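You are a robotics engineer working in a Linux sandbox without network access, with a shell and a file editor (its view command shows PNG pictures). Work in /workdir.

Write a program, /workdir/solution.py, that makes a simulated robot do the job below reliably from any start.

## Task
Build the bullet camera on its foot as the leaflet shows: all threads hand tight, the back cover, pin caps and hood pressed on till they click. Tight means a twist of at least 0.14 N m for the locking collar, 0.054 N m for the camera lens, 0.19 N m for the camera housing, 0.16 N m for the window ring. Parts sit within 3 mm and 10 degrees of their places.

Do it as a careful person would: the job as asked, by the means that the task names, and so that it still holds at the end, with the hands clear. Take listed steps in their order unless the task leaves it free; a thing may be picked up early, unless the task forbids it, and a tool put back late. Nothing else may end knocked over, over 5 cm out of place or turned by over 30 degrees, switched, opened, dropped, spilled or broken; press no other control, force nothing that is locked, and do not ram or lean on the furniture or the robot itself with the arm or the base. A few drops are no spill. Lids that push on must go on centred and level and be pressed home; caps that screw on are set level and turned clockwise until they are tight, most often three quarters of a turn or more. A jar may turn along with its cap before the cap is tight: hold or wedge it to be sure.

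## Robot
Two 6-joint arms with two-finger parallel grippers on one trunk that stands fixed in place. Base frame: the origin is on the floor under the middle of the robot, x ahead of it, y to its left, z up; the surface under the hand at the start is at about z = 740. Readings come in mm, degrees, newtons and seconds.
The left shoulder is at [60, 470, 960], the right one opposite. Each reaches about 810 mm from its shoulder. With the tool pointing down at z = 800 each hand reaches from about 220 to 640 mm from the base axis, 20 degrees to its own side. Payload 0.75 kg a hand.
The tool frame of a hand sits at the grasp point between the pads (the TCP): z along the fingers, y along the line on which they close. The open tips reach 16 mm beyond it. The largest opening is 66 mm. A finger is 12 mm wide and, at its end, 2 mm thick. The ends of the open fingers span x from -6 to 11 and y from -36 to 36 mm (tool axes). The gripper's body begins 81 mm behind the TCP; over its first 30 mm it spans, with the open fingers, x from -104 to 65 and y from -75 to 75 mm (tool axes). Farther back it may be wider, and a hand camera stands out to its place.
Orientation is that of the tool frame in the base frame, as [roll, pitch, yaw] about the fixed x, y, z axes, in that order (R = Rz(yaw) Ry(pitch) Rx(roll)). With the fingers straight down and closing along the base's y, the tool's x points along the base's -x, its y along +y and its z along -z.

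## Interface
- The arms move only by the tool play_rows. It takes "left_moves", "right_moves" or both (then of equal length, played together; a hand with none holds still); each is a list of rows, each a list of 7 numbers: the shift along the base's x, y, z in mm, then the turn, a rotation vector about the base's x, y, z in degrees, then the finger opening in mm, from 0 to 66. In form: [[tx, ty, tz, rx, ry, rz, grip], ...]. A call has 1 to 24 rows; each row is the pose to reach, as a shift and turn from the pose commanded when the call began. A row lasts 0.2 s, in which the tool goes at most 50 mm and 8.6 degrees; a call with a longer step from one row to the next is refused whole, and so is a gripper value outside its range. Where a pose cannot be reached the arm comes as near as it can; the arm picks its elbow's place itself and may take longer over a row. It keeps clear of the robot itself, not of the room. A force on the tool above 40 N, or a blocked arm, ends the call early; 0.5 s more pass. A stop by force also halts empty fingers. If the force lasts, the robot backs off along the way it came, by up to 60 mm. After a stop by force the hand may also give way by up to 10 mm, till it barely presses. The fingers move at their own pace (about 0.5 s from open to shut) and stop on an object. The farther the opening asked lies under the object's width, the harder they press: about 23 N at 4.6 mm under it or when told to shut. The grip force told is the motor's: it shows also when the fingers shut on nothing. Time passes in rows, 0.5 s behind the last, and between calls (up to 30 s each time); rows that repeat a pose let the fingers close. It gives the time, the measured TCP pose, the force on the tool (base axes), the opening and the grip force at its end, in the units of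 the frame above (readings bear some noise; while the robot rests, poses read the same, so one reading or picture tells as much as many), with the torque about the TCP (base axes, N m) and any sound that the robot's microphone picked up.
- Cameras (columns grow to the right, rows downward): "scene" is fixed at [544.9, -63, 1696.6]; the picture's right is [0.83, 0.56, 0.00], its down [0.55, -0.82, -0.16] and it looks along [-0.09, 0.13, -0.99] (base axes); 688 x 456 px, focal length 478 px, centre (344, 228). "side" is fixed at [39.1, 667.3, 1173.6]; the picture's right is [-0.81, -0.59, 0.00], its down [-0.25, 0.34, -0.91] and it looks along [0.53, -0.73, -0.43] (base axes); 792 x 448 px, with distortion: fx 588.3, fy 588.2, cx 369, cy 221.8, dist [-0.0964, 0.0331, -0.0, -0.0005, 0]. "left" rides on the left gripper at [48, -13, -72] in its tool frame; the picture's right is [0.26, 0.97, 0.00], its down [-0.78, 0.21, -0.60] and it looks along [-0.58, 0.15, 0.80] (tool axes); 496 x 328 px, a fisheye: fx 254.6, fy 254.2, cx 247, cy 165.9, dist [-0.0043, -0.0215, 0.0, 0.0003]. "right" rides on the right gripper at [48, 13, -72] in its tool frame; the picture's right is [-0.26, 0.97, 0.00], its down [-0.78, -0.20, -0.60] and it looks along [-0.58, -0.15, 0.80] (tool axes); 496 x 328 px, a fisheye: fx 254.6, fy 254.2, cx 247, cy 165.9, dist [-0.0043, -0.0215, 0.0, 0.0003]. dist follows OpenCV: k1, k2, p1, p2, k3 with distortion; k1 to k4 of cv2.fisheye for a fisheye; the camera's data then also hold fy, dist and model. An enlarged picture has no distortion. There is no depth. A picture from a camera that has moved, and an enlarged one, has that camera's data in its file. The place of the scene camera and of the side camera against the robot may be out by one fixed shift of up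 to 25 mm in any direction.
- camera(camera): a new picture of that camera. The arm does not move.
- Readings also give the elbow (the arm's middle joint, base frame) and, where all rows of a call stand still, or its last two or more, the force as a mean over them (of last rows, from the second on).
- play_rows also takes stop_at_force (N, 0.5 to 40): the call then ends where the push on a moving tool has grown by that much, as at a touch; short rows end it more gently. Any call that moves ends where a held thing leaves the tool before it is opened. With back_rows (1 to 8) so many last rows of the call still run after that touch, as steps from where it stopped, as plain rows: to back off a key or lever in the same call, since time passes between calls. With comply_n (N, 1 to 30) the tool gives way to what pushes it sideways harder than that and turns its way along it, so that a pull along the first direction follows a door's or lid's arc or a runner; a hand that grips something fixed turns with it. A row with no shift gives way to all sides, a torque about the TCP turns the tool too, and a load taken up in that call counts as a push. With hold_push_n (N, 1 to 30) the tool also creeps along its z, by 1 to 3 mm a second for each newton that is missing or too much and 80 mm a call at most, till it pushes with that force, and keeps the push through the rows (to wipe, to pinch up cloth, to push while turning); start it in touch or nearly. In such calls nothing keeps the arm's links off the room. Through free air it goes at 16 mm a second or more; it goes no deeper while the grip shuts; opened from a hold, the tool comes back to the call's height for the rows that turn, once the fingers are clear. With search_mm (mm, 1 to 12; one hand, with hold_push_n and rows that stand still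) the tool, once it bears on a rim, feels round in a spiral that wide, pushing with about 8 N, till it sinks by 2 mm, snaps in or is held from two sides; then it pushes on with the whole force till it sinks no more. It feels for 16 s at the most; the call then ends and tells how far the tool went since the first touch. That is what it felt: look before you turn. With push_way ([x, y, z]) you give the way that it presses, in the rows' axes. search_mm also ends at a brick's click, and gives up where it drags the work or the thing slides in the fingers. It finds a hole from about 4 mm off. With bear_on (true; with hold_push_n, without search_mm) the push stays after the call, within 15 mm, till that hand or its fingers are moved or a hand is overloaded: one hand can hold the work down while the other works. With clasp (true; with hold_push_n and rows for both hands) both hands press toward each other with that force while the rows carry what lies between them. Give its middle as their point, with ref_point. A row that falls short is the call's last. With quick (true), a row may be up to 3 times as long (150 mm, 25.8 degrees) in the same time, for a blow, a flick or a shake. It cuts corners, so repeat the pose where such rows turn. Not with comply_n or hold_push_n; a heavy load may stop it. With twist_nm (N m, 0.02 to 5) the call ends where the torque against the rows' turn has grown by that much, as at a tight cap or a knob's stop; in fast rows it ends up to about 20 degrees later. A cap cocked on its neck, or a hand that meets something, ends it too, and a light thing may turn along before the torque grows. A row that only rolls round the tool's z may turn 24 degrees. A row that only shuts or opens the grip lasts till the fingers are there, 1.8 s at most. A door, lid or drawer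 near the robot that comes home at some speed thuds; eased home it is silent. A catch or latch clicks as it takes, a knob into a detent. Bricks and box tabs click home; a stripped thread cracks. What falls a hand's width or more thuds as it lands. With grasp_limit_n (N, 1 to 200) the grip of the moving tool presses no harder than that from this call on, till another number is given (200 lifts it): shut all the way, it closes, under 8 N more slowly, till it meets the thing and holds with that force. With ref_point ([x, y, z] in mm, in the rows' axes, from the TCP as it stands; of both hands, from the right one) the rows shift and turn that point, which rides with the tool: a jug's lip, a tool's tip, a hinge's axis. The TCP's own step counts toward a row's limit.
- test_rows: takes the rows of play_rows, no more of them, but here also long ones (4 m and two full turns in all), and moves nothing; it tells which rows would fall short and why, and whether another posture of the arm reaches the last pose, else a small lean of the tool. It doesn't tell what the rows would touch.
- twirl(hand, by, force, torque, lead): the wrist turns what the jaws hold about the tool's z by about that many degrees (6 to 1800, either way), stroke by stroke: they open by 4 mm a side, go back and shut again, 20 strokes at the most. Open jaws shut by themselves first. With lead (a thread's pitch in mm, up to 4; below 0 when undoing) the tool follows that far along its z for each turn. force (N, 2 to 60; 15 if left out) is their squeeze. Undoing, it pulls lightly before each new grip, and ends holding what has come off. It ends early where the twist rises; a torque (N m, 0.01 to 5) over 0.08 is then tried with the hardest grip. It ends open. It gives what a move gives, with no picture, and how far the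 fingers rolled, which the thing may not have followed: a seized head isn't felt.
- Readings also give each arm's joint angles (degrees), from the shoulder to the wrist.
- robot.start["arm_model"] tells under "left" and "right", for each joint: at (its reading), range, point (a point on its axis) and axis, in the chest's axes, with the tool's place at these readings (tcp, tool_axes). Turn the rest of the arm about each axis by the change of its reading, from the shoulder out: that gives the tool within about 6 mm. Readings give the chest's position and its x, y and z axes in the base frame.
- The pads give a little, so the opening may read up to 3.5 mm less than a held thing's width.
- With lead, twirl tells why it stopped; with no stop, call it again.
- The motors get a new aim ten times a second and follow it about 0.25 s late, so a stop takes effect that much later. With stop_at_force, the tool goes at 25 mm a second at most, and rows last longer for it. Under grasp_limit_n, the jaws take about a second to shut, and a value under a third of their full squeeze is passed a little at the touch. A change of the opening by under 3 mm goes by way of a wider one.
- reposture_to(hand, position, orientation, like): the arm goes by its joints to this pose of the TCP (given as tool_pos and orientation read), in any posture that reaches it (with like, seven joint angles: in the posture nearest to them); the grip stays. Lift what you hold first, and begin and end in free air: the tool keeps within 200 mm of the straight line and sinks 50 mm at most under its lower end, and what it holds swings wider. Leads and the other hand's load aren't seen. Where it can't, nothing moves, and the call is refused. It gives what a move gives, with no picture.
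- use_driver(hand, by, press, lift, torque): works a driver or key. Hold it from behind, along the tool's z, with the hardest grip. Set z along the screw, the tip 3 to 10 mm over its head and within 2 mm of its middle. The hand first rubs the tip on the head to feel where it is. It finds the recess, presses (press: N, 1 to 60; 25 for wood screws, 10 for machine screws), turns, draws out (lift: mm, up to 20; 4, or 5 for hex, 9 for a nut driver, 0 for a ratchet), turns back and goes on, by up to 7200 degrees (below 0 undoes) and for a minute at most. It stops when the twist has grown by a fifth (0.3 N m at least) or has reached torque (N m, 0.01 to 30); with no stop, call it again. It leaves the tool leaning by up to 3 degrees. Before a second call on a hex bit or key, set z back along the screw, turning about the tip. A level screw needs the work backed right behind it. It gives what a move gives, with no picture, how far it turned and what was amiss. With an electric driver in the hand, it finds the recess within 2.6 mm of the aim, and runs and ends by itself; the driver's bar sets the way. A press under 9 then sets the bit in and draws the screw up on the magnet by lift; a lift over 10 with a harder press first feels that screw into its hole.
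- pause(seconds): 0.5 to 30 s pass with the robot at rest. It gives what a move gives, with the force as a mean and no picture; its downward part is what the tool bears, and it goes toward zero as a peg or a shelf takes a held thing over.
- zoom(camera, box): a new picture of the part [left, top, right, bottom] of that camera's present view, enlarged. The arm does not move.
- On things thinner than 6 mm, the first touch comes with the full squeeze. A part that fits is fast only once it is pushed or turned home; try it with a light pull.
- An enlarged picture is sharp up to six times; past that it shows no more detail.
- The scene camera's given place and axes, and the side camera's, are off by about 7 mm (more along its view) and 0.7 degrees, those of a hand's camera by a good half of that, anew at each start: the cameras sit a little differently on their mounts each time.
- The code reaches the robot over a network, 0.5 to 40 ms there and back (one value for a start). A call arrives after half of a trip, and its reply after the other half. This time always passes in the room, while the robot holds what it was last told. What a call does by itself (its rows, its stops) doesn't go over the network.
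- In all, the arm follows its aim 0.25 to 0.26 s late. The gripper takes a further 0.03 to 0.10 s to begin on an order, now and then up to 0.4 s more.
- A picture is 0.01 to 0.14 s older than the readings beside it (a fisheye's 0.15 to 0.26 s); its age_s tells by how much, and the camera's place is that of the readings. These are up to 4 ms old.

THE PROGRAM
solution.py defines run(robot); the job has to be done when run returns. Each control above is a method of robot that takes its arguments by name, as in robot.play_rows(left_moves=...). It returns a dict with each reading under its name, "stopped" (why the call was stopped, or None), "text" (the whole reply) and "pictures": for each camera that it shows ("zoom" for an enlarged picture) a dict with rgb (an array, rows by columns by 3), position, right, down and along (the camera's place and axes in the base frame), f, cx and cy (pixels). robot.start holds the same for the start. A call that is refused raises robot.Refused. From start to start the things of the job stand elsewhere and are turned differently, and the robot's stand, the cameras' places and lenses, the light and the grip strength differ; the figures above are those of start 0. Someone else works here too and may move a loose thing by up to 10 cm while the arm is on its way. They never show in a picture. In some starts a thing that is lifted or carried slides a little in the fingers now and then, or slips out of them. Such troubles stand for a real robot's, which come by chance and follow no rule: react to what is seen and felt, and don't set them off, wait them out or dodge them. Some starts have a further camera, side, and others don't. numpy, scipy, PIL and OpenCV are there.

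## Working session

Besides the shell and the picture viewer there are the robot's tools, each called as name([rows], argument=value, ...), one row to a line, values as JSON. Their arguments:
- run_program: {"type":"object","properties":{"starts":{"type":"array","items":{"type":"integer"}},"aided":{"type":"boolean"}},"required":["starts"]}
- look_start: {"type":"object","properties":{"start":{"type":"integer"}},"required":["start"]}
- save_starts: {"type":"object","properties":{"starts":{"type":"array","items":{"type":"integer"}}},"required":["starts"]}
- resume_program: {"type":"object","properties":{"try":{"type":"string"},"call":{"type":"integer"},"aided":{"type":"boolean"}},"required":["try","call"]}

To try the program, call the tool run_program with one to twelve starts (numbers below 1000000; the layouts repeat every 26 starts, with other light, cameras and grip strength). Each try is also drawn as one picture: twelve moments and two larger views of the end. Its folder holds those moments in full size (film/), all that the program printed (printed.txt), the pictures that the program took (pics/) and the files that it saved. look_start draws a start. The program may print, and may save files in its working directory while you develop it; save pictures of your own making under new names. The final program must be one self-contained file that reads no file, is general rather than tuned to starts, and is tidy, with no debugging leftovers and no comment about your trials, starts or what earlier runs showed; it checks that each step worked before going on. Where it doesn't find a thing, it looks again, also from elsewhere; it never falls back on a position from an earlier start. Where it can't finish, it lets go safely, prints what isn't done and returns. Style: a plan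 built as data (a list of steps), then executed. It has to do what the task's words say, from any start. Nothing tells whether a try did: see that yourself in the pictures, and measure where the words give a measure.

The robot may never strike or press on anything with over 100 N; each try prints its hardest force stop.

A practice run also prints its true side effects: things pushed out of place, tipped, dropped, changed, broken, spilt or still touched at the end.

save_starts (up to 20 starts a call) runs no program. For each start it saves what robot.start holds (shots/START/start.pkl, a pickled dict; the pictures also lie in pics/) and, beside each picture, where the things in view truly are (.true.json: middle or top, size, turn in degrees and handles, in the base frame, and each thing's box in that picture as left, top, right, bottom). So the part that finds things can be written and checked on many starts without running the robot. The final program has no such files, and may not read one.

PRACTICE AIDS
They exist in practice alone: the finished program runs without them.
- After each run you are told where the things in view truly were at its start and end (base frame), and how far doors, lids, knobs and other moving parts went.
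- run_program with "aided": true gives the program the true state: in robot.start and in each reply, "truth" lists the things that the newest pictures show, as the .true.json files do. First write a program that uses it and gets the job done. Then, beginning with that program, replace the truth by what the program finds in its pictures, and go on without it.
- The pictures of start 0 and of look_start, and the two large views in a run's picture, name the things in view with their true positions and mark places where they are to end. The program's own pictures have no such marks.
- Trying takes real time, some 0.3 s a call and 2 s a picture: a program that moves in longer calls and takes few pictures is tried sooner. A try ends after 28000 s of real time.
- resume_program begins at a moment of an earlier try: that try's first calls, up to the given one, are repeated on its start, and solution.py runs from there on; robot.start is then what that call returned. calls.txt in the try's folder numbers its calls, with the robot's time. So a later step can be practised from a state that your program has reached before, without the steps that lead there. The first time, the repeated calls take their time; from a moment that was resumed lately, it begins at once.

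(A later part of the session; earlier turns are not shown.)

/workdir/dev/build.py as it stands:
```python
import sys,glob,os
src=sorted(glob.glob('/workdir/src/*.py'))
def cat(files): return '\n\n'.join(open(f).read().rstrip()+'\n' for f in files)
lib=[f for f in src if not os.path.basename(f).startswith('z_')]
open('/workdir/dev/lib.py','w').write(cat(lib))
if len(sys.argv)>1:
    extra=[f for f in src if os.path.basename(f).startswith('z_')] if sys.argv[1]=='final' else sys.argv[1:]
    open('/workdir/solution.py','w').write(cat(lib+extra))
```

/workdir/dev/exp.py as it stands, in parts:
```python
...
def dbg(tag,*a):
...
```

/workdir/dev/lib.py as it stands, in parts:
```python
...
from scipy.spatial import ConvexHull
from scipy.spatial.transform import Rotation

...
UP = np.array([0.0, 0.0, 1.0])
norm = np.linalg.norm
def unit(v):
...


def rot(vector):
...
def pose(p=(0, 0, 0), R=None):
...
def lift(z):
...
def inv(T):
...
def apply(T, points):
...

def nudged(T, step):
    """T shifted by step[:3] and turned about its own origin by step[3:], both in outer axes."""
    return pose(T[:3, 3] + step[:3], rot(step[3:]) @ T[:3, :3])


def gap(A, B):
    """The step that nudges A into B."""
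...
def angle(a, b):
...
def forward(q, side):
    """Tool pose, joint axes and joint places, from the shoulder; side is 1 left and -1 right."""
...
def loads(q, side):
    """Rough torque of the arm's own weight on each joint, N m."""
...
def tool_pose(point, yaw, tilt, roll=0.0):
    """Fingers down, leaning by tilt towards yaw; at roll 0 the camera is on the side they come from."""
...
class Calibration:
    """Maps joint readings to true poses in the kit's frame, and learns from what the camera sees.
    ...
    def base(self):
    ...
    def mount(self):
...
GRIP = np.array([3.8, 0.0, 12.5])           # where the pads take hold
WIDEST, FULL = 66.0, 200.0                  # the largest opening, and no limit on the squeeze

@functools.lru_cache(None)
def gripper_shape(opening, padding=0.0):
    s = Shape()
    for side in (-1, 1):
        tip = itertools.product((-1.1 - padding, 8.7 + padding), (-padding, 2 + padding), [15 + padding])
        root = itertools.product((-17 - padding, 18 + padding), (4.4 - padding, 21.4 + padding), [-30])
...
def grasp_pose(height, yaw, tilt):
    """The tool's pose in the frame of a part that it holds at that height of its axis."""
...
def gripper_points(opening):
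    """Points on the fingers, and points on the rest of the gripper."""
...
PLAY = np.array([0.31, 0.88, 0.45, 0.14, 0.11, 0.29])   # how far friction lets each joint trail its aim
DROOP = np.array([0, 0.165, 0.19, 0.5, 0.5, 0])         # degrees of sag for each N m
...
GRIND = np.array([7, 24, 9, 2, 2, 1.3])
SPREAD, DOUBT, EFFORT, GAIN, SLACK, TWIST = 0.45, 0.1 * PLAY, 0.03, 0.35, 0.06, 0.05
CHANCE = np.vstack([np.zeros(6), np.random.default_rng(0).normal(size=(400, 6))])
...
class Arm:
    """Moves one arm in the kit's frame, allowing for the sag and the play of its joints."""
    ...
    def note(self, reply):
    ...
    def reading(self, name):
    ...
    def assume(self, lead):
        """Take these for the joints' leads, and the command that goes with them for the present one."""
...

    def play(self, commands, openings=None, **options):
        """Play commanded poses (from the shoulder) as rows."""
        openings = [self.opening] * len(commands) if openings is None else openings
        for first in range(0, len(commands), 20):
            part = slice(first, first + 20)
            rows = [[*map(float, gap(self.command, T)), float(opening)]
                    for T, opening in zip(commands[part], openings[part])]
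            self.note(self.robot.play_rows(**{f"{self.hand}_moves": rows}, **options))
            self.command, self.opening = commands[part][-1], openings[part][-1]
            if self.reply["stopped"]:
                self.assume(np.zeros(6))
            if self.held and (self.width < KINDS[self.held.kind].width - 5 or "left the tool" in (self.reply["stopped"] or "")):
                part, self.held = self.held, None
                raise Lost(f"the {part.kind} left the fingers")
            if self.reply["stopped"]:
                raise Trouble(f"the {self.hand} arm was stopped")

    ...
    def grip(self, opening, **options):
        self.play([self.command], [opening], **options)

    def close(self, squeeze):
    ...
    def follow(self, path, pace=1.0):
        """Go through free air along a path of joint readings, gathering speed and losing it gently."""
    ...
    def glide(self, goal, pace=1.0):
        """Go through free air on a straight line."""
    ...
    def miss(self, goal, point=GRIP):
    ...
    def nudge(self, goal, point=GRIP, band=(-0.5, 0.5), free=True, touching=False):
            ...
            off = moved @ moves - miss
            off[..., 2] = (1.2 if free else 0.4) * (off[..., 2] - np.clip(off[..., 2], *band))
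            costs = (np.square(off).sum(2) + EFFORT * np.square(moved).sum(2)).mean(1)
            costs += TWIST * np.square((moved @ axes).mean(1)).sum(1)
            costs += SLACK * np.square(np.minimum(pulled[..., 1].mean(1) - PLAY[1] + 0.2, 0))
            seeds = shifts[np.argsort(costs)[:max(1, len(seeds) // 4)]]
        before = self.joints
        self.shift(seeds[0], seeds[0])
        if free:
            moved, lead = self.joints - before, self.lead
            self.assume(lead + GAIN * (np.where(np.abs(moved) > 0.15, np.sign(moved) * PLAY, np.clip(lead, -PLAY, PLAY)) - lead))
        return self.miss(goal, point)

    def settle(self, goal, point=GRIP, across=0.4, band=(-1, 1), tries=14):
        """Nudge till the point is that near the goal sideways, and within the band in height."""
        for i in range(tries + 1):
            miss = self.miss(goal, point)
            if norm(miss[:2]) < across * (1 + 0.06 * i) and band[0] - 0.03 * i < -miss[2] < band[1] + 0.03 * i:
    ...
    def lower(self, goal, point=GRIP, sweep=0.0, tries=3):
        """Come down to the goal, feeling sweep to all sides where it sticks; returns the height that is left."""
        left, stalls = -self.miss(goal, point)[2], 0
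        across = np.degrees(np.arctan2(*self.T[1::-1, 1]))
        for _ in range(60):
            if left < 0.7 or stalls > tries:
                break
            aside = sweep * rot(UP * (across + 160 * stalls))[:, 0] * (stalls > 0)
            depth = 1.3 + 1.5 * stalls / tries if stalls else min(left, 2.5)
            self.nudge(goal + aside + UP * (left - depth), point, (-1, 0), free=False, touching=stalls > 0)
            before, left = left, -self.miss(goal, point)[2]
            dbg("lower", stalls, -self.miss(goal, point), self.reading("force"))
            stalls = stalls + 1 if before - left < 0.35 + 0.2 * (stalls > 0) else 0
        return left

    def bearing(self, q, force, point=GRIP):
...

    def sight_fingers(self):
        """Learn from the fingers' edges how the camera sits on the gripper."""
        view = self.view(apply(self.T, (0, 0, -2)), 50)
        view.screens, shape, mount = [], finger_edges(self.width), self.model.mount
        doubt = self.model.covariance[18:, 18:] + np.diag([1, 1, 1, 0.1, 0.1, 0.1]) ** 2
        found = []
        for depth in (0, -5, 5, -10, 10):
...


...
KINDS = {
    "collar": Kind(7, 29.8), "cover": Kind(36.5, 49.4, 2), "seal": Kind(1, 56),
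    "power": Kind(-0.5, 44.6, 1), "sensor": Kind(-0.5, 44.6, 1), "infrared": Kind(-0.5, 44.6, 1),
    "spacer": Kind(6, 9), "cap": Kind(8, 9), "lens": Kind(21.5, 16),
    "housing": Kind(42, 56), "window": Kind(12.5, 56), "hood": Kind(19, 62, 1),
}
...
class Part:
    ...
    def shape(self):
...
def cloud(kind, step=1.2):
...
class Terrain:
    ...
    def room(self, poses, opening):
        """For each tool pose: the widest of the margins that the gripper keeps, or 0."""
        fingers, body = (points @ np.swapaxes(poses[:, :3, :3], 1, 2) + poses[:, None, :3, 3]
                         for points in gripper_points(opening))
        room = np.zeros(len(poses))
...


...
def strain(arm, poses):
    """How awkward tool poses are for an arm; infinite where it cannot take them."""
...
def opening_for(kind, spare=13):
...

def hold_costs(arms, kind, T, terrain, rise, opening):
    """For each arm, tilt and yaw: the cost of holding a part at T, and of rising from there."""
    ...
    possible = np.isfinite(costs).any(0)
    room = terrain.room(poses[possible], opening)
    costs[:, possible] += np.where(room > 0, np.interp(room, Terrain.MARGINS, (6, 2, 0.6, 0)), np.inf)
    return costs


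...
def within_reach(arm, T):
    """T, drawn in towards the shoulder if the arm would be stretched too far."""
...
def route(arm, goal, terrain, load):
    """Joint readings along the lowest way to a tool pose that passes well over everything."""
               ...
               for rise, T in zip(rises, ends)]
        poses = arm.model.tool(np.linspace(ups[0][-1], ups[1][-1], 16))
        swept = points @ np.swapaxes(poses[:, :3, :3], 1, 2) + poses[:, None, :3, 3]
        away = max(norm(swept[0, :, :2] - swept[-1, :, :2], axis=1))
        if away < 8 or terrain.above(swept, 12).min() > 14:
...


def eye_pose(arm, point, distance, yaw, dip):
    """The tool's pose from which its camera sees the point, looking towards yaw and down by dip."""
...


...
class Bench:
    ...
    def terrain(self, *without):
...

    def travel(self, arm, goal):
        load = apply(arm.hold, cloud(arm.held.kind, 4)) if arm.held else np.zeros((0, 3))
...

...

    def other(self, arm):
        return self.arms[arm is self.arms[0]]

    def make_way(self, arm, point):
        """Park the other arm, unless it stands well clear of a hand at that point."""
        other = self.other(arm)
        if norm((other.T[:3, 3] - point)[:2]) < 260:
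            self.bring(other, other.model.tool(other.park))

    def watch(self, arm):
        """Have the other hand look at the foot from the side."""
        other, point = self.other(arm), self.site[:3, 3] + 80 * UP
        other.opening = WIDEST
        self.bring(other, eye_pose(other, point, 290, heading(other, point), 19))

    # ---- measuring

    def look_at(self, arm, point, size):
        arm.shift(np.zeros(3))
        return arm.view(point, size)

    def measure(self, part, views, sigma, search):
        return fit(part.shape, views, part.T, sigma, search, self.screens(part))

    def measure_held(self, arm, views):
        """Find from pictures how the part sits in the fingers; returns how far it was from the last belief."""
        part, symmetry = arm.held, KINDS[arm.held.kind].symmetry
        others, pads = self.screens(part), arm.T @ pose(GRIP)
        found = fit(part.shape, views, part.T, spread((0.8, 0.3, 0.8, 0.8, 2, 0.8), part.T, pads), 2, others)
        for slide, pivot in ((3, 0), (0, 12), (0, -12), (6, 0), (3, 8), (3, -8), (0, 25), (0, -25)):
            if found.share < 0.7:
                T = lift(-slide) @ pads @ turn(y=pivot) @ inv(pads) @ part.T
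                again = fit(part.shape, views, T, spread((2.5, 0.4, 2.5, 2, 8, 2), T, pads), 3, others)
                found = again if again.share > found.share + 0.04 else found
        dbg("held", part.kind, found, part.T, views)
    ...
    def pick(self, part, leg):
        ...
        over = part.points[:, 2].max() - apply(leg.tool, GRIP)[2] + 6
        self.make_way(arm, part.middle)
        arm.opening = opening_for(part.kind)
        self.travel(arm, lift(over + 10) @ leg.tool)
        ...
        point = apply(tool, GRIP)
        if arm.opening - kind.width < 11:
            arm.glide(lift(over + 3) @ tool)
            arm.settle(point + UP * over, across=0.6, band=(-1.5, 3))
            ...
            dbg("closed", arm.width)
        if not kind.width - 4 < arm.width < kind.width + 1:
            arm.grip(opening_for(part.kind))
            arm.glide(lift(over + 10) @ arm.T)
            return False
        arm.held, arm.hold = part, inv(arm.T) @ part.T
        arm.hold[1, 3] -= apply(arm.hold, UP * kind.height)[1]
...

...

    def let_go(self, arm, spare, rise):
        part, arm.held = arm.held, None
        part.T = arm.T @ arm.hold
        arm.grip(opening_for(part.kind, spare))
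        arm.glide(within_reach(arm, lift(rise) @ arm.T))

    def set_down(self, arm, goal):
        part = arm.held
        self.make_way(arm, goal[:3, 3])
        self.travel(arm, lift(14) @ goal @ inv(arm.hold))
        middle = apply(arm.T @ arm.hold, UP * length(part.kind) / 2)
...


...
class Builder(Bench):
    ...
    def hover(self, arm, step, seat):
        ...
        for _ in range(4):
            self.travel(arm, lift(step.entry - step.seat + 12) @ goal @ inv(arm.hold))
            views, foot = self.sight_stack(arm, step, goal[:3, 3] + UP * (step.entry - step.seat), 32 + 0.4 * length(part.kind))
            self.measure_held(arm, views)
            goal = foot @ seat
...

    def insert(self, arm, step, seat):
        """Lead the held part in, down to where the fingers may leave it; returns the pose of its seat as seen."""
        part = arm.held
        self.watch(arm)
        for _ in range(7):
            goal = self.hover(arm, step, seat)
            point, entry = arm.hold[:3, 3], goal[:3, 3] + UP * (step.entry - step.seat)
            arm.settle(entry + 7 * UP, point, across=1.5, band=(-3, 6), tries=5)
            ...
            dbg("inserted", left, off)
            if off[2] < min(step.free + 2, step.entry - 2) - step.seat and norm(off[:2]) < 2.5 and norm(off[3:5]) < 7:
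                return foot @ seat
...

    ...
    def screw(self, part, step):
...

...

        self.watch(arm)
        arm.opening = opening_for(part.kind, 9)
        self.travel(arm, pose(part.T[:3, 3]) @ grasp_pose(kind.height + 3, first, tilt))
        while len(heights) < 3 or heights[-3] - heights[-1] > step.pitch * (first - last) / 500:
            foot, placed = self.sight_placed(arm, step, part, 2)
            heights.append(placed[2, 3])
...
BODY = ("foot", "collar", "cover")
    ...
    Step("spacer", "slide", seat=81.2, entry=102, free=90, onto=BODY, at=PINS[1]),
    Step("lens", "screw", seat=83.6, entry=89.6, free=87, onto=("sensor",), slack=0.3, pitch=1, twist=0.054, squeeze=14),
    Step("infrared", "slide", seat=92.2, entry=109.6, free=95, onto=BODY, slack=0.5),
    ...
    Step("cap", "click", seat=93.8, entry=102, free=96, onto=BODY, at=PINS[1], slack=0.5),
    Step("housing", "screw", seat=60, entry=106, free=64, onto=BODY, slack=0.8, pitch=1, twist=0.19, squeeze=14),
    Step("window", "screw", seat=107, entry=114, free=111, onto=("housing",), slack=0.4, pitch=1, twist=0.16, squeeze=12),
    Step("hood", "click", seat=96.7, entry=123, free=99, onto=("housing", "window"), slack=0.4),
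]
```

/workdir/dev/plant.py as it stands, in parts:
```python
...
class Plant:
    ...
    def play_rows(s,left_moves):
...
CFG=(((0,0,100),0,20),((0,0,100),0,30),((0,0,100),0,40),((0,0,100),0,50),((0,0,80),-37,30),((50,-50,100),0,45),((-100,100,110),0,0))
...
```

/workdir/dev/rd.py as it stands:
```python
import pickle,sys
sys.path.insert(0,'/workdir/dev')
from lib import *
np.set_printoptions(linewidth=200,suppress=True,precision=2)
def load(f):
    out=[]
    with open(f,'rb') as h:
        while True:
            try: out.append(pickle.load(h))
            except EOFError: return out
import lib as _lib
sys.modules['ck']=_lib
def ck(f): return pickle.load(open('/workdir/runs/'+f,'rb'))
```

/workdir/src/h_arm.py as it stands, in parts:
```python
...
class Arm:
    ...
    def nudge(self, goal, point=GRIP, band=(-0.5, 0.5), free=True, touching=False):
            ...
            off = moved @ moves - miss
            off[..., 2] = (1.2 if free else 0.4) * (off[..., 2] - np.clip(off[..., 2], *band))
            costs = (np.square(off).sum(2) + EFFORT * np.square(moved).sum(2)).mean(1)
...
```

View /tmp/a.png

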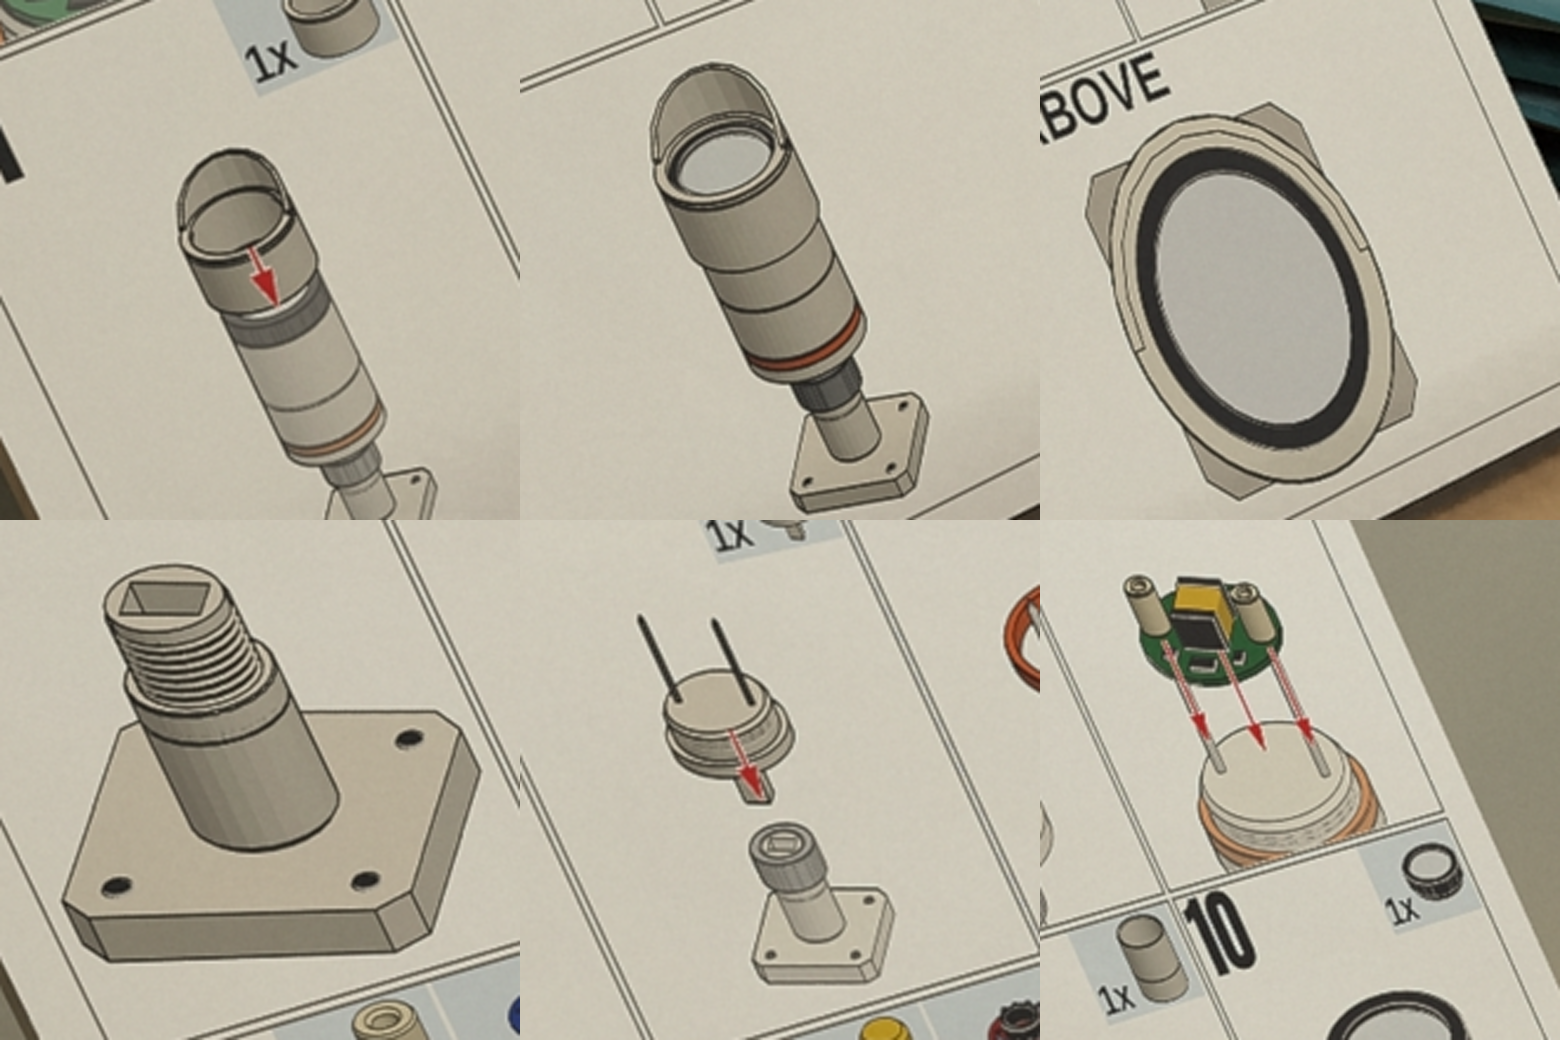

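```bash
cd /workdir; python - <<'E'
def sub(p,a,b,n=1):
    s=open(p).read(); assert s.count(a)>=1,(p,a); open(p,'w').write(s.replace(a,b) if n==0 else s.replace(a,b,n))
h='src/h_arm.py'
sub(h,'''    def play(self, commands, openings=None, **options):
        """Play commanded poses (from the shoulder) as rows."""
        openings = [self.opening] * len(commands) if openings is None else openings
        for first in range(0, len(commands), 20):
            part = slice(first, first + 20)
            rows = [[*map(float, gap(self.command, T)), float(opening)]
                    for T, opening in zip(commands[part], openings[part])]
            self.note(self.robot.play_rows(**{f"{self.hand}_moves": rows}, **options))
            self.command, self.opening = commands[part][-1], openings[part][-1]
''','''    def play(self, commands, **options):
        """Play commanded poses (from the shoulder) as rows."""
        poses = []
        for A, B in zip([self.command, *commands], commands):
            step = gap(A, B)
            count = int(max(norm(step[:3]) / 48, norm(step[3:]) / 8.3)) + 1
            poses += [nudged(A, step * (i + 1) / count) for i in range(count)]
        for first in range(0, len(poses), 24):
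            rows = [[*map(float, gap(self.command, T)), float(self.opening)] for T in poses[first:first + 24]]
            self.note(self.robot.play_rows(**{f"{self.hand}_moves": rows}, **options))
            self.command = poses[first:first + 24][-1]
''')
sub(h,'''        self.play([self.command], [opening], **options)
''','''        self.opening = opening
        self.play([self.command], **options)
''')
sub(h,'''        if free:
            moved, lead = self.joints - before, self.lead
            self.assume(lead + GAIN * (np.where(np.abs(moved) > 0.15, np.sign(moved) * PLAY, np.clip(lead, -PLAY, PLAY)) - lead))
        return self.miss(goal, point)
''','''        if free:
            self.recall_leads(self.joints - before)
        return self.miss(goal, point)

    def recall_leads(self, moved):
        """In free air, a joint that has just moved trails its aim by its play, and none trails it by more."""
        likely = np.where(np.abs(moved) > 0.15, np.sign(moved) * PLAY, np.clip(self.lead, -PLAY, PLAY))
        self.assume(likely + np.clip(0.65 * (self.lead - likely), -LIMIT, LIMIT))
''')
sub(h,"SPREAD, DOUBT, EFFORT, GAIN, SLACK, TWIST = 0.45, 0.1 * PLAY, 0.03, 0.35, 0.06, 0.05","SPREAD, DOUBT, EFFORT, LIMIT, SLACK, TWIST = 0.45, 0.1 * PLAY, 0.03, 0.1, 0.06, 0.05")
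sub(h,'''        for _ in range(60):
            if left < 0.7 or stalls > tries:
                break
            aside = sweep * rot(UP * (across + 160 * stalls))[:, 0] * (stalls > 0)
            depth = 1.3 + 1.5 * stalls / tries if stalls else min(left, 2.5)
            self.nudge(goal + aside + UP * (left - depth), point, (-1, 0), free=False, touching=stalls > 0)
            before, left = left, -self.miss(goal, point)[2]
            dbg("lower", stalls, -self.miss(goal, point), self.reading("force"))
            stalls = stalls + 1 if before - left < 0.35 + 0.2 * (stalls > 0) else 0
        return left
''','''        lowest = left
        for _ in range(int(left / 1.2) + 2 * tries):
            if left < 0.7 or stalls > tries:
                break
            aside = sweep * rot(UP * (across + 160 * stalls))[:, 0] * (stalls > 0)
            depth = 1.3 + 1.5 * stalls / tries if stalls else min(left, 2.5)
            before, joints = left, self.joints
            self.nudge(goal + aside + UP * (left - depth), point, (-1, 0), free=False, touching=stalls > 0)
            left = -self.miss(goal, point)[2]
            if left > lowest + 0.7 or before - left > depth + 0.5:
                self.recall_leads(self.joints - joints)
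            dbg("lower", stalls, -self.miss(goal, point), self.reading("force"))
            stalls = stalls + 1 if lowest - left < 0.35 + 0.2 * (stalls > 0) else 0
            lowest = min(lowest, left)
        return left
''')
sub(h,'''    def sight_fingers(self):''','''    def skeleton(self, q):
        """Points along the forearm and in the gripper, at each of these joint readings."""
        T, _, places = forward(q, self.side)
        forearm = np.linspace(places[..., 2, :], places[..., 3, :], 6, axis=-2)
        return apply(self.model.base, np.concatenate([forearm, apply_all(T, GRIPPER_CORE)], -2))

    def sight_fingers(self):''')
sub('src/a_maths.py','''def nudged(T''','''def apply_all(poses, points):
    return points @ np.swapaxes(poses[..., :3, :3], -1, -2) + poses[..., None, :3, 3]


def nudged(T''')
sub('src/a_maths.py','from scipy.spatial.transform','from scipy.spatial.distance import cdist\nfrom scipy.spatial.transform')
sub('src/g_gripper.py','''


@functools.lru_cache(None)
def gripper_shape''','''
GRIPPER_CORE = np.array([(0, 0, -z) for z in (0, 50, 100, 150)] + [(0, 55, -85), (0, -55, -85), (-90, 0, -120), (45, 0, -90)])


@functools.lru_cache(None)
def gripper_shape''')
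sub('src/i_bench.py','''        fingers, body = (points @ np.swapaxes(poses[:, :3, :3], 1, 2) + poses[:, None, :3, 3]
                         for points in gripper_points(opening))''','''        fingers, body = (apply_all(poses, points) for points in gripper_points(opening))''')
j='src/j_planning.py'
sub(j,'''        poses = arm.model.tool(np.linspace(ups[0][-1], ups[1][-1], 16))
        swept = points @ np.swapaxes(poses[:, :3, :3], 1, 2) + poses[:, None, :3, 3]
''','''        swept = apply_all(arm.model.tool(np.linspace(ups[0][-1], ups[1][-1], 16)), points)
''')
sub(j,'''def hold_costs(''','''def leeway(kind, T, poses):
    """How far back from those poses the fingers come and go, if the part at T nearly fills them."""
    return unit(np.cross(T[:3, 2], poses[..., :3, 1])) * 22 * (KINDS[kind].width > WIDEST - 6)


def hold_costs(''')
sub(j,'''    room = terrain.room(poses[possible], opening)
''','''    poses = poses[possible]
    room = terrain.room(poses, opening)
    if leeway(kind, T, poses).any():
        poses[:, :3, 3] += leeway(kind, T, poses)
        room = np.minimum(room, terrain.room(poses, opening))
''')
s=open(j).read()
s=s[:s.index('def eye_pose')]+'''def clearance(arm, path, other, poses):
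    """How near one arm comes to the other, each at any of its list of joint readings."""
    return cdist(arm.skeleton(np.array(path)).reshape(-1, 3), other.skeleton(np.array(poses)).reshape(-1, 3)).min()


def eye_pose(arm, point, distance, yaw, dip, tilt):
    """The tool's pose from which its camera sees the point, looking towards yaw and down by dip."""
    T = tool_pose((0, 0, 0), yaw, tilt)
    return pose(point - distance * rot(UP * yaw) @ rot((0, dip, 0))[:, 0] - apply(T, arm.model.mount[:3, 3])) @ T


def heading(arm, point):
    return np.degrees(np.arctan2(*(point - arm.model.base[:3, 3])[1::-1]))
'''
open(j,'w').write(s)
k='src/k_handling.py'
s=open(k).read()
a=s.index('    def travel(self'); b=s.index('    # ---- measuring')
s=s[:a]+'''    def other(self, arm):
        return self.arms[arm is self.arms[0]]

    def travel(self, arm, goal, polite=False):
        """Go over everything to a pose of the tool; unless polite, have the other arm get out of the way."""
        load = apply(arm.hold, cloud(arm.held.kind, 4)) if arm.held else np.zeros((0, 3))
        path, other = route(arm, goal, self.terrain(), load), self.other(arm)
        swept = np.vstack([np.linspace(a, b, 2 + int(np.abs(b - a).max() / 5)) for a, b in zip([arm.q, *path], path)])
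        if not polite and clearance(arm, swept, other, [other.q]) < 115:
            self.park(other)
        arm.follow(path)

    def park(self, arm):
        if np.abs(arm.q - arm.park).max() > 4:
            self.travel(arm, arm.model.tool(arm.park), polite=True)

    def watch(self, arm, poses):
        """Have the other hand look at the foot from the side, clear of this arm at those poses of its tool."""
        other, point, work = self.other(arm), self.site[:3, 3] + 85 * UP, arm.model.joints(np.array(poses))
        options = np.array(list(itertools.product((270, 300, 330), (0, -12, -24, 12), (17, 23, 29), (10, 20, 30))))
        eyes = np.array([eye_pose(other, point, distance, heading(other, point) + other.side * yaw, dip, tilt)
                         for distance, yaw, dip, tilt in options])
        joints = other.model.joints(eyes)
        costs = strain(other, eyes) + np.abs(options - (270, 0, 17, 30)) @ (0.01, 0.03, 0.06, 0.02)
        costs += (np.abs(joints - other.q).max(1) > 4) + 20 * (self.terrain().room(lift(-12) @ eyes, int(WIDEST)) < 12)
        for i in np.argsort(costs)[:np.isfinite(costs).sum()]:
            if clearance(other, [joints[i]], arm, work) > 125:
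                if np.abs(joints[i] - other.q).max() > 4:
                    other.opening = WIDEST
                    self.travel(other, eyes[i], polite=True)
                return
        self.park(other)

'''+s[b:]
s=s.replace('''        self.make_way(arm, part.middle)
''','').replace('''        self.make_way(arm, goal[:3, 3])
''','')
s=s.replace('''        if arm.opening - kind.width < 11:
''','''        back = leeway(part.kind, part.T, tool)
        if back.any():
            arm.glide(pose(back + UP * (over + 3)) @ tool)
            arm.glide(pose(back + UP * 4) @ tool)
            arm.settle(point + back + UP, across=0.6)
            for share in (0.7, 0.45, 0.2):
                arm.nudge(point + share * back + UP)
        elif arm.opening - kind.width < 11:
''')
s=s.replace('''        if not kind.width - 4 < arm.width < kind.width + 1:
            arm.grip(opening_for(part.kind))
            arm.glide(lift(over + 10) @ arm.T)
            return False
''','''        if not kind.width - 4 < arm.width < kind.width + 1:
            self.withdraw(arm, part, 13, over + 10)
            return False
''')
s=s.replace('''    def let_go(self, arm, spare, rise):
        part, arm.held = arm.held, None
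        part.T = arm.T @ arm.hold
        arm.grip(opening_for(part.kind, spare))
        arm.glide(within_reach(arm, lift(rise) @ arm.T))
''','''    def withdraw(self, arm, part, spare, rise):
        """Open the fingers to that much over the part's width, and take them away from it."""
        arm.grip(opening_for(part.kind, spare))
        tool, back = arm.T, leeway(part.kind, part.T, arm.T)
        for share in (0.3, 0.6, 1) if back.any() else ():
            arm.nudge(apply(tool, GRIP) + share * back)
        arm.glide(within_reach(arm, pose(back + rise * UP) @ tool))

    def let_go(self, arm, spare, rise):
        part, arm.held = arm.held, None
        part.T = arm.T @ arm.hold
        self.withdraw(arm, part, spare, rise)
''')
open(k,'w').write(s)
l='src/l_fitting.py'
sub(l,'''            self.travel(arm, lift(step.entry - step.seat + 12) @ goal @ inv(arm.hold))
''','''            self.travel(arm, lift(step.entry - step.seat + 12) @ goal @ inv(arm.hold))
            self.watch(arm, [arm.T, goal @ inv(arm.hold)])
''')
sub(l,'''        self.watch(arm)
        for _ in range(7):''','''        for _ in range(7):''')
sub(l,"min(step.free + 2, step.entry - 2)","min(step.free + 2.5, step.entry - 0.4)")
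sub(l,'''        self.watch(arm)
        arm.opening = opening_for(part.kind, 9)
        self.travel(arm, pose(part.T[:3, 3]) @ grasp_pose(kind.height + 3, first, tilt))
''','''        arm.opening = opening_for(part.kind, 9)
        self.travel(arm, pose(part.T[:3, 3]) @ grasp_pose(kind.height + 3, first, tilt))
        self.watch(arm, [pose(part.T[:3, 3]) @ grasp_pose(kind.height, yaw, tilt) for yaw in yaws])
''')
m='src/m_plan.py'
sub(m,'seat=60, entry=106, free=64, onto=BODY, slack=0.8, pitch=1,','seat=60.4, entry=106, free=64.3, onto=BODY, slack=0.8, pitch=1.5,')
sub(m,'seat=107, entry=114, free=111, onto=("housing",), slack=0.4, pitch=1,','seat=108.7, entry=114.4, free=112.3, onto=("housing",), slack=0.4, pitch=1.5,')
sub(m,'seat=96.7, entry=123, free=99,','seat=98.4, entry=124.7, free=101.5,')
sub(m,'entry=89.6, free=87,','entry=89.6, free=86.5,')
E
grep -n "openings\|make_way\|self.bring" src/*.py dev/x_*.py; python dev/build.py; cat > /tmp/b.py <<'E'
import sys; sys.path.insert(0,'/workdir/dev')
from plant import *
import lib
lib.dbg=lambda *a:None
_r=Plant.reply
Plant.reply=lambda s:dict(_r(s),left_force=[0,0,0])
def trial2(seed,across,band):
    p=Plant(seed); a=Arm(p,'left'); a.model=Calibration(1,pose((-530,-20,-750))@a.shoulder,a.mount0); out=[];rng=np.random.default_rng(seed)
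    n=[0]; old=a.nudge; M=[]
    def nudge(*x,**k): n[0]+=1; r=old(*x,**k); M.append(r); return r
    a.nudge=nudge
    for P,dy,t in CFG:
        P=np.array(P,float); G=grasp_pose(0,-43+dy,t); a.follow([a.model.joints(pose(P+rng.normal(size=3)*1.5)@lift(z)@G) for z in (40,30,20,10,2)])
        n[0]=0; ok=a.settle(P,across=across,band=band); k=n[0]; n[0]=0; M.clear()
        left=a.lower(P-UP*12); out.append((k,ok,n[0],left,np.sqrt(np.mean(np.square(M)[:,:2].sum(1)))))
    return out
for u in (0.03,0.1,0.2,5):
    lib.LIMIT=u
    R=np.array([trial2(s,.4,(-1.5,1.5)) for s in range(10)]); print(u,R.mean((0,1)),R[...,3].min(),R[...,3].max(),flush=True)
E
python /tmp/b.py
```

```text
0.03 [4.53 1.   7.19 2.06 0.74] -4.831230189433043 15.550189840876328
0.1 [4.06 1.   6.53 2.07 0.69] -2.76858430552646 18.14007847934697
0.2 [4.43 1.   6.81 1.94 0.72] -3.2824085199633117 15.52037036426968
5 [4.89 0.97 6.79 1.87 0.66] -3.640937888034017 16.53711241123881
```

```bash
cd /workdir; cat >> /tmp/b.py <<'E'
E
sed -i '/^for u in/,$d' /tmp/b.py; cat >> /tmp/b.py <<'E'
R=np.array([trial2(s,.4,(-1.5,1.5)) for s in range(8)]); print(R[...,3]); print(R[...,2])
s,c=np.unravel_index(R[...,3].argmax(),R.shape[:2])
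p=Plant(s); a=Arm(p,'left'); a.model=Calibration(1,pose((-530,-20,-750))@a.shoulder,a.mount0); rng=np.random.default_rng(s)
for i,(P,dy,t) in enumerate(CFG[:c+1]):
    if i==c: lib.dbg=lambda *x:print(x[:3],'lead',a.lead[:5],'true',(p.aim+DROOP*loads(p.aim,1)+p.sagerr-p.q)[:5],a.q[:5])
    P=np.array(P,float); G=grasp_pose(0,-43+dy,t); a.follow([a.model.joints(pose(P+rng.normal(size=3)*1.5)@lift(z)@G) for z in (40,30,20,10,2)])
    a.settle(P,across=.4,band=(-1.5,1.5)); a.lower(P-UP*12)
E
python /tmp/b.py
```

```text
[[-0.55 -0.08 -0.82  1.32  0.18 14.06 -0.69]
 [-0.56 10.95 -0.91  0.66 -1.06  0.49 -0.77]
 [10.64 10.69 -1.45 11.95  0.46 -1.59  0.35]
 [-0.45 12.58  0.28  0.08 18.14  0.23  0.45]
 [-1.66  0.69  0.69 -0.16 -2.24  0.47  0.47]
 [ 0.65  0.46 -0.58  3.05 -1.15 -0.02  0.68]
 [ 0.35 14.81  0.23 11.32 -0.96 -0.24 -0.57]
 [ 5.14 10.8  -0.31  5.17 -1.56 -0.69 -0.55]]
[[ 6. 12.  3. 16.  4.  4.  4.]
 [ 9.  4.  5.  7.  8.  3.  4.]
 [ 4.  6.  3.  4. 12.  8.  8.]
 [ 5.  4.  4.  9.  4.  6.  5.]
 [ 5. 12.  3.  7.  5.  6.  4.]
 [ 7.  8.  4.  9.  9.  3.  4.]
 [13.  4.  4.  5.  9.  9.  6.]
 [13.  5.  7.  8. 11.  6.  5.]]
('settled', 3, array([ 0.19, -0.08,  1.44])) lead [ 0.1   0.02  0.47 -0.03 -0.11] true [ 0.08 -0.89  0.5   0.05 -0.16] [37.69 55.39 46.78 23.3  57.79]
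('lower', 0, array([ 0.63, -0.62, 14.05])) lead [-0.21  1.2  -0.48  0.05 -0.09] true [-0.23  0.27 -0.42  0.13 -0.1 ] [37.69 55.36 46.8  23.4  57.6 ]
('lower', 1, array([ 1.63, -1.44, 18.95])) lead [ 0.13  0.52 -0.35 -0.11  0.01] true [ 0.16 -0.   -0.46 -0.14  0.14] [37.67 55.38 45.83 23.26 58.42]
('lower', 2, array([ 1.01, -0.92, 23.45])) lead [ 0.23 -0.78 -0.25 -0.16  0.21] true [ 0.24 -0.92  0.33 -0.14  0.12] [37.68 54.95 45.77 23.09 58.97]
('lower', 3, array([-1.84,  1.12, 18.14])) lead [-0.2  -0.93  0.35  0.13 -0.14] true [-0.26 -0.91  0.51  0.15 -0.15] [37.68 54.47 47.67 23.4  57.94]
```

```bash
cd /workdir; python - <<'E'
def sub(p,a,b,n=1):
    s=open(p).read(); assert s.count(a)>=1,(p,a); open(p,'w').write(s.replace(a,b) if n==0 else s.replace(a,b,n))
h='src/h_arm.py'
sub(h,'''        lowest = left
        for _ in range(int(left / 1.2) + 2 * tries):''','''        top = lowest = left
        for i in range(int(left / 1.2) + 2 * tries + 2):''')
sub(h,'''            if left > lowest + 0.7 or before - left > depth + 0.5:
''','''            starting = i < 4 and left > top - 0.8
            if starting or left > lowest + 0.7 or before - left > depth + 0.5:
''')
sub(h,"stalls = stalls + 1 if lowest - left < 0.35 + 0.2 * (stalls > 0) else 0","stalls = 0 if starting or lowest - left > 0.35 + 0.2 * (stalls > 0) else stalls + 1")
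E
python dev/build.py; python /tmp/b.py
```

```text
[[-0.55  0.53 -0.27  9.88  7.7   1.35 -0.17]
 [-1.16  0.64 -0.86 -0.8  -1.14 -1.18  0.68]
 [ 0.34  0.12 -1.07 -2.57  0.24 -0.28  0.16]
 [ 5.85 -1.44 -1.25 -1.24  0.07 -1.35 -0.96]
 [-1.66  0.69  0.69 11.23 -3.56  7.38 -1.47]
 [-0.15 -1.55  0.36  0.68 -0.35 -4.21 -0.85]
 [-4.75  2.75  0.16 -0.5   0.05 -4.03 -0.24]
 [ 4.14  0.45 -2.78 -0.53 -0.25 -0.22 -0.03]]
[[ 6.  9.  5.  8. 13. 14.  5.]
 [ 9. 10.  7.  3.  7. 12. 10.]
 [12.  6.  4.  9. 14.  5.  5.]
 [ 9.  6.  6.  8.  2.  5.  6.]
 [ 5. 12.  3. 11. 13.  5.  6.]
 [ 7. 11.  6.  5.  3. 11.  5.]
 [15. 14.  3.  4. 13.  3.  7.]
 [11.  4.  8. 10.  4. 10.  6.]]
('settled', 9, array([-0.19, -0.53,  0.09])) lead [ 0.25 -0.3  -0.18 -0.04 -0.07] true [ 0.3  -0.19 -0.18 -0.15  0.  ] [44.25 40.11 82.23 -9.78  8.3 ]
('lower', 0, array([-0.55, -0.31, 11.86])) lead [ 0.25 -0.52 -0.29  0.13  0.01] true [ 0.29 -0.33 -0.42  0.15  0.12] [44.26 40.1  82.11 -9.32  8.72]
('lower', 0, array([-0.55, -0.51, 12.16])) lead [ 0.24 -0.51 -0.27  0.16 -0.01] true [ 0.29 -0.4  -0.18 -0.09 -0.02] [44.28 40.09 82.06 -9.34  8.78]
('lower', 0, array([-0.43, -0.72, 12.37])) lead [ 0.25 -0.54 -0.18  0.16  0.02] true [ 0.26 -0.39 -0.22  0.06  0.04] [44.28 40.09 82.07 -9.52  8.67]
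('lower', 0, array([-0.76, -0.49, 12.14])) lead [ 0.26 -0.66 -0.4   0.24  0.08] true [ 0.29 -0.48 -0.38  0.13  0.11] [44.29 40.08 82.03 -9.25  8.93]
('lower', 0, array([-0.76, -0.89, 12.54])) lead [ 0.25 -0.63 -0.19 -0.17 -0.06] true [ 0.21 -0.48 -0.33  0.14  0.09] [44.32 40.08 81.93 -9.31  9.02]
('lower', 1, array([-0.  , -1.37, 13.66])) lead [-0.36 -0.55 -0.35  0.24 -0.07] true [-0.32 -0.23 -0.42  0.3   0.05] [44.1  40.09 81.72 -5.16  9.03]
('lower', 2, array([-0.92,  0.34, 10.59])) lead [-0.03 -0.86  0.38 -0.24 -0.18] true [-0.11 -0.6   0.47 -0.22 -0.16] [44.14 40.07 82.63 -7.99  7.88]
('lower', 0, array([-0.38,  0.52, 10.82])) lead [ 0.08 -0.13 -0.28  0.01 -0.04] true [ 0.03 -0.08  0.06 -0.18 -0.11] [44.12 40.07 82.71 -8.72  7.61]
('lower', 1, array([-0.28,  0.42, 11.02])) lead [ 0.05  0.04 -0.32  0.14 -0.18] true [-0.02  0.18 -0.17  0.13 -0.1 ] [44.12 40.07 82.66 -8.67  7.66]
('lower', 2, array([-0.17,  0.21, 11.23])) lead [ 0.07 -0.06 -0.31  0.11 -0.09] true [ 0.05  0.18 -0.27 -0.13  0.04] [44.12 40.08 82.67 -8.86  7.55]
('lower', 3, array([-0.17,  0.31, 11.23])) lead [ 0.12 -0.24 -0.21  0.12  0.1 ] true [ 0.09 -0.08 -0.09 -0.13  0.1 ] [44.12 40.07 82.69 -8.82  7.54]
```

```bash
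cd /workdir; sed -i 's/off\[..., 2\] = (1.2 if free else 0.4) \* (off/off[..., 2] = UPRIGHT * (off/; s/^SPREAD, DOUBT, EFFORT, LIMIT, SLACK, TWIST = 0.45, 0.1 \* PLAY, 0.03, 0.1, 0.06, 0.05/SPREAD, DOUBT, EFFORT, LIMIT, SLACK, TWIST, UPRIGHT = 0.45, 0.1 * PLAY, 0.03, 0.1, 0.06, 0.05, 1.0/' src/h_arm.py; python dev/build.py; sed -i '/^R=np.array(\[trial2/,$d' /tmp/b.py; cat >> /tmp/b.py <<'E'
import plant
CFG=[c for i,c in enumerate(CFG) if i not in (4,)]
for u,l in ((0.6,.1),(1.0,.1),(1.5,.1),(1.0,.04),(1.0,.2)):
    lib.UPRIGHT=u; lib.LIMIT=l
    R=np.array([trial2(s,.4,(-1.5,1.5)) for s in range(12)]); print(u,l,R.mean((0,1)),np.sort(R[...,3].ravel())[[0,1,2,-3,-2,-1]],flush=True)
E
python /tmp/b.py
```

```text
0.6 0.1 [5.18 0.94 5.86 0.85 0.79] [-4.85 -3.35 -2.43 11.   11.94 12.01]
1.0 0.1 [4.65 1.   5.89 0.15 0.86] [-2.59 -2.31 -2.26  5.08  9.12 11.9 ]
1.5 0.1 [ 5.    0.97  5.18 -0.06  0.93] [-2.01 -1.77 -1.69  0.68  0.68  5.67]
1.0 0.04 [4.25 0.99 5.74 0.04 0.84] [-2.68 -2.26 -1.93  0.67  5.44 10.65]
1.0 0.2 [5.4  0.99 5.56 0.08 0.83] [-3.31 -3.26 -3.16  6.23  8.22  8.23]
```

```bash
cd /workdir; sed -i 's/0.03, 0.1, 0.06, 0.05, 1.0$/0.03, 0.07, 0.06, 0.05, 1.3/' src/h_arm.py; sed -i 's/^SUB=.*/SUB={2:A,9:A,16:A,21:B,22:B,25:B,5:B}/' dev/x_c.py; python dev/build.py dev/exp.py dev/x_base.py dev/x_c.py; python -m py_compile solution.py; cat > /tmp/c.py <<'E'
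import sys; sys.path.insert(0,'/workdir/dev'); from rd import *
import lib,time
lib.dbg=lambda *a:None
b=ck('031_start25/ck_s3.pkl')
for dy in (0,100,-100):
  for i,arm in enumerate(b.arms):
    for a in b.arms: a.model.shoulder=pose((-470,470*a.side-20-dy,210)); a.q=a.park.copy()
    def tr(a,goal,polite=False): print(dy,a.hand,goal[:3,3],a.model.joints(goal),'lean %.0f'%angle(goal[:3,2],-UP))
    b.travel=tr
    h=heading(arm,np.zeros(3)); t=time.time()
    b.watch(arm,[grasp_pose(z,h+d,40) for z in (40,130) for d in (-55,0,55)]); print(time.time()-t)
E
python /tmp/c.py
```

```text
0 right [-158.2  -181.63  127.42] [ 44.51  12.04 113.79   2.44  32.06  -2.21] lean 20
0.3241593837738037
0 left [-166.44  173.67  123.12] [ 42.29   8.06 120.5    1.97  28.58  -3.93] lean 20
0.10814094543457031
100 right [-128.22 -179.81  173.72] [50.09 19.33 95.55  2.65 33.04 -1.99] lean 30
0.10298895835876465
100 left [-107.07  136.61  132.14] [ 26.98   9.09 116.77  13.45  33.13 -32.32] lean 20
0.12451434135437012
-100 right [-147.59 -137.13  148.16] [ 37.76   5.15 118.76   2.49  33.99  -2.38] lean 20
0.1388411521911621
-100 left [-105.57  216.17  123.12] [ 39.62  21.78  99.27  12.32  37.93 -31.04] lean 20
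0.14763998985290527
```

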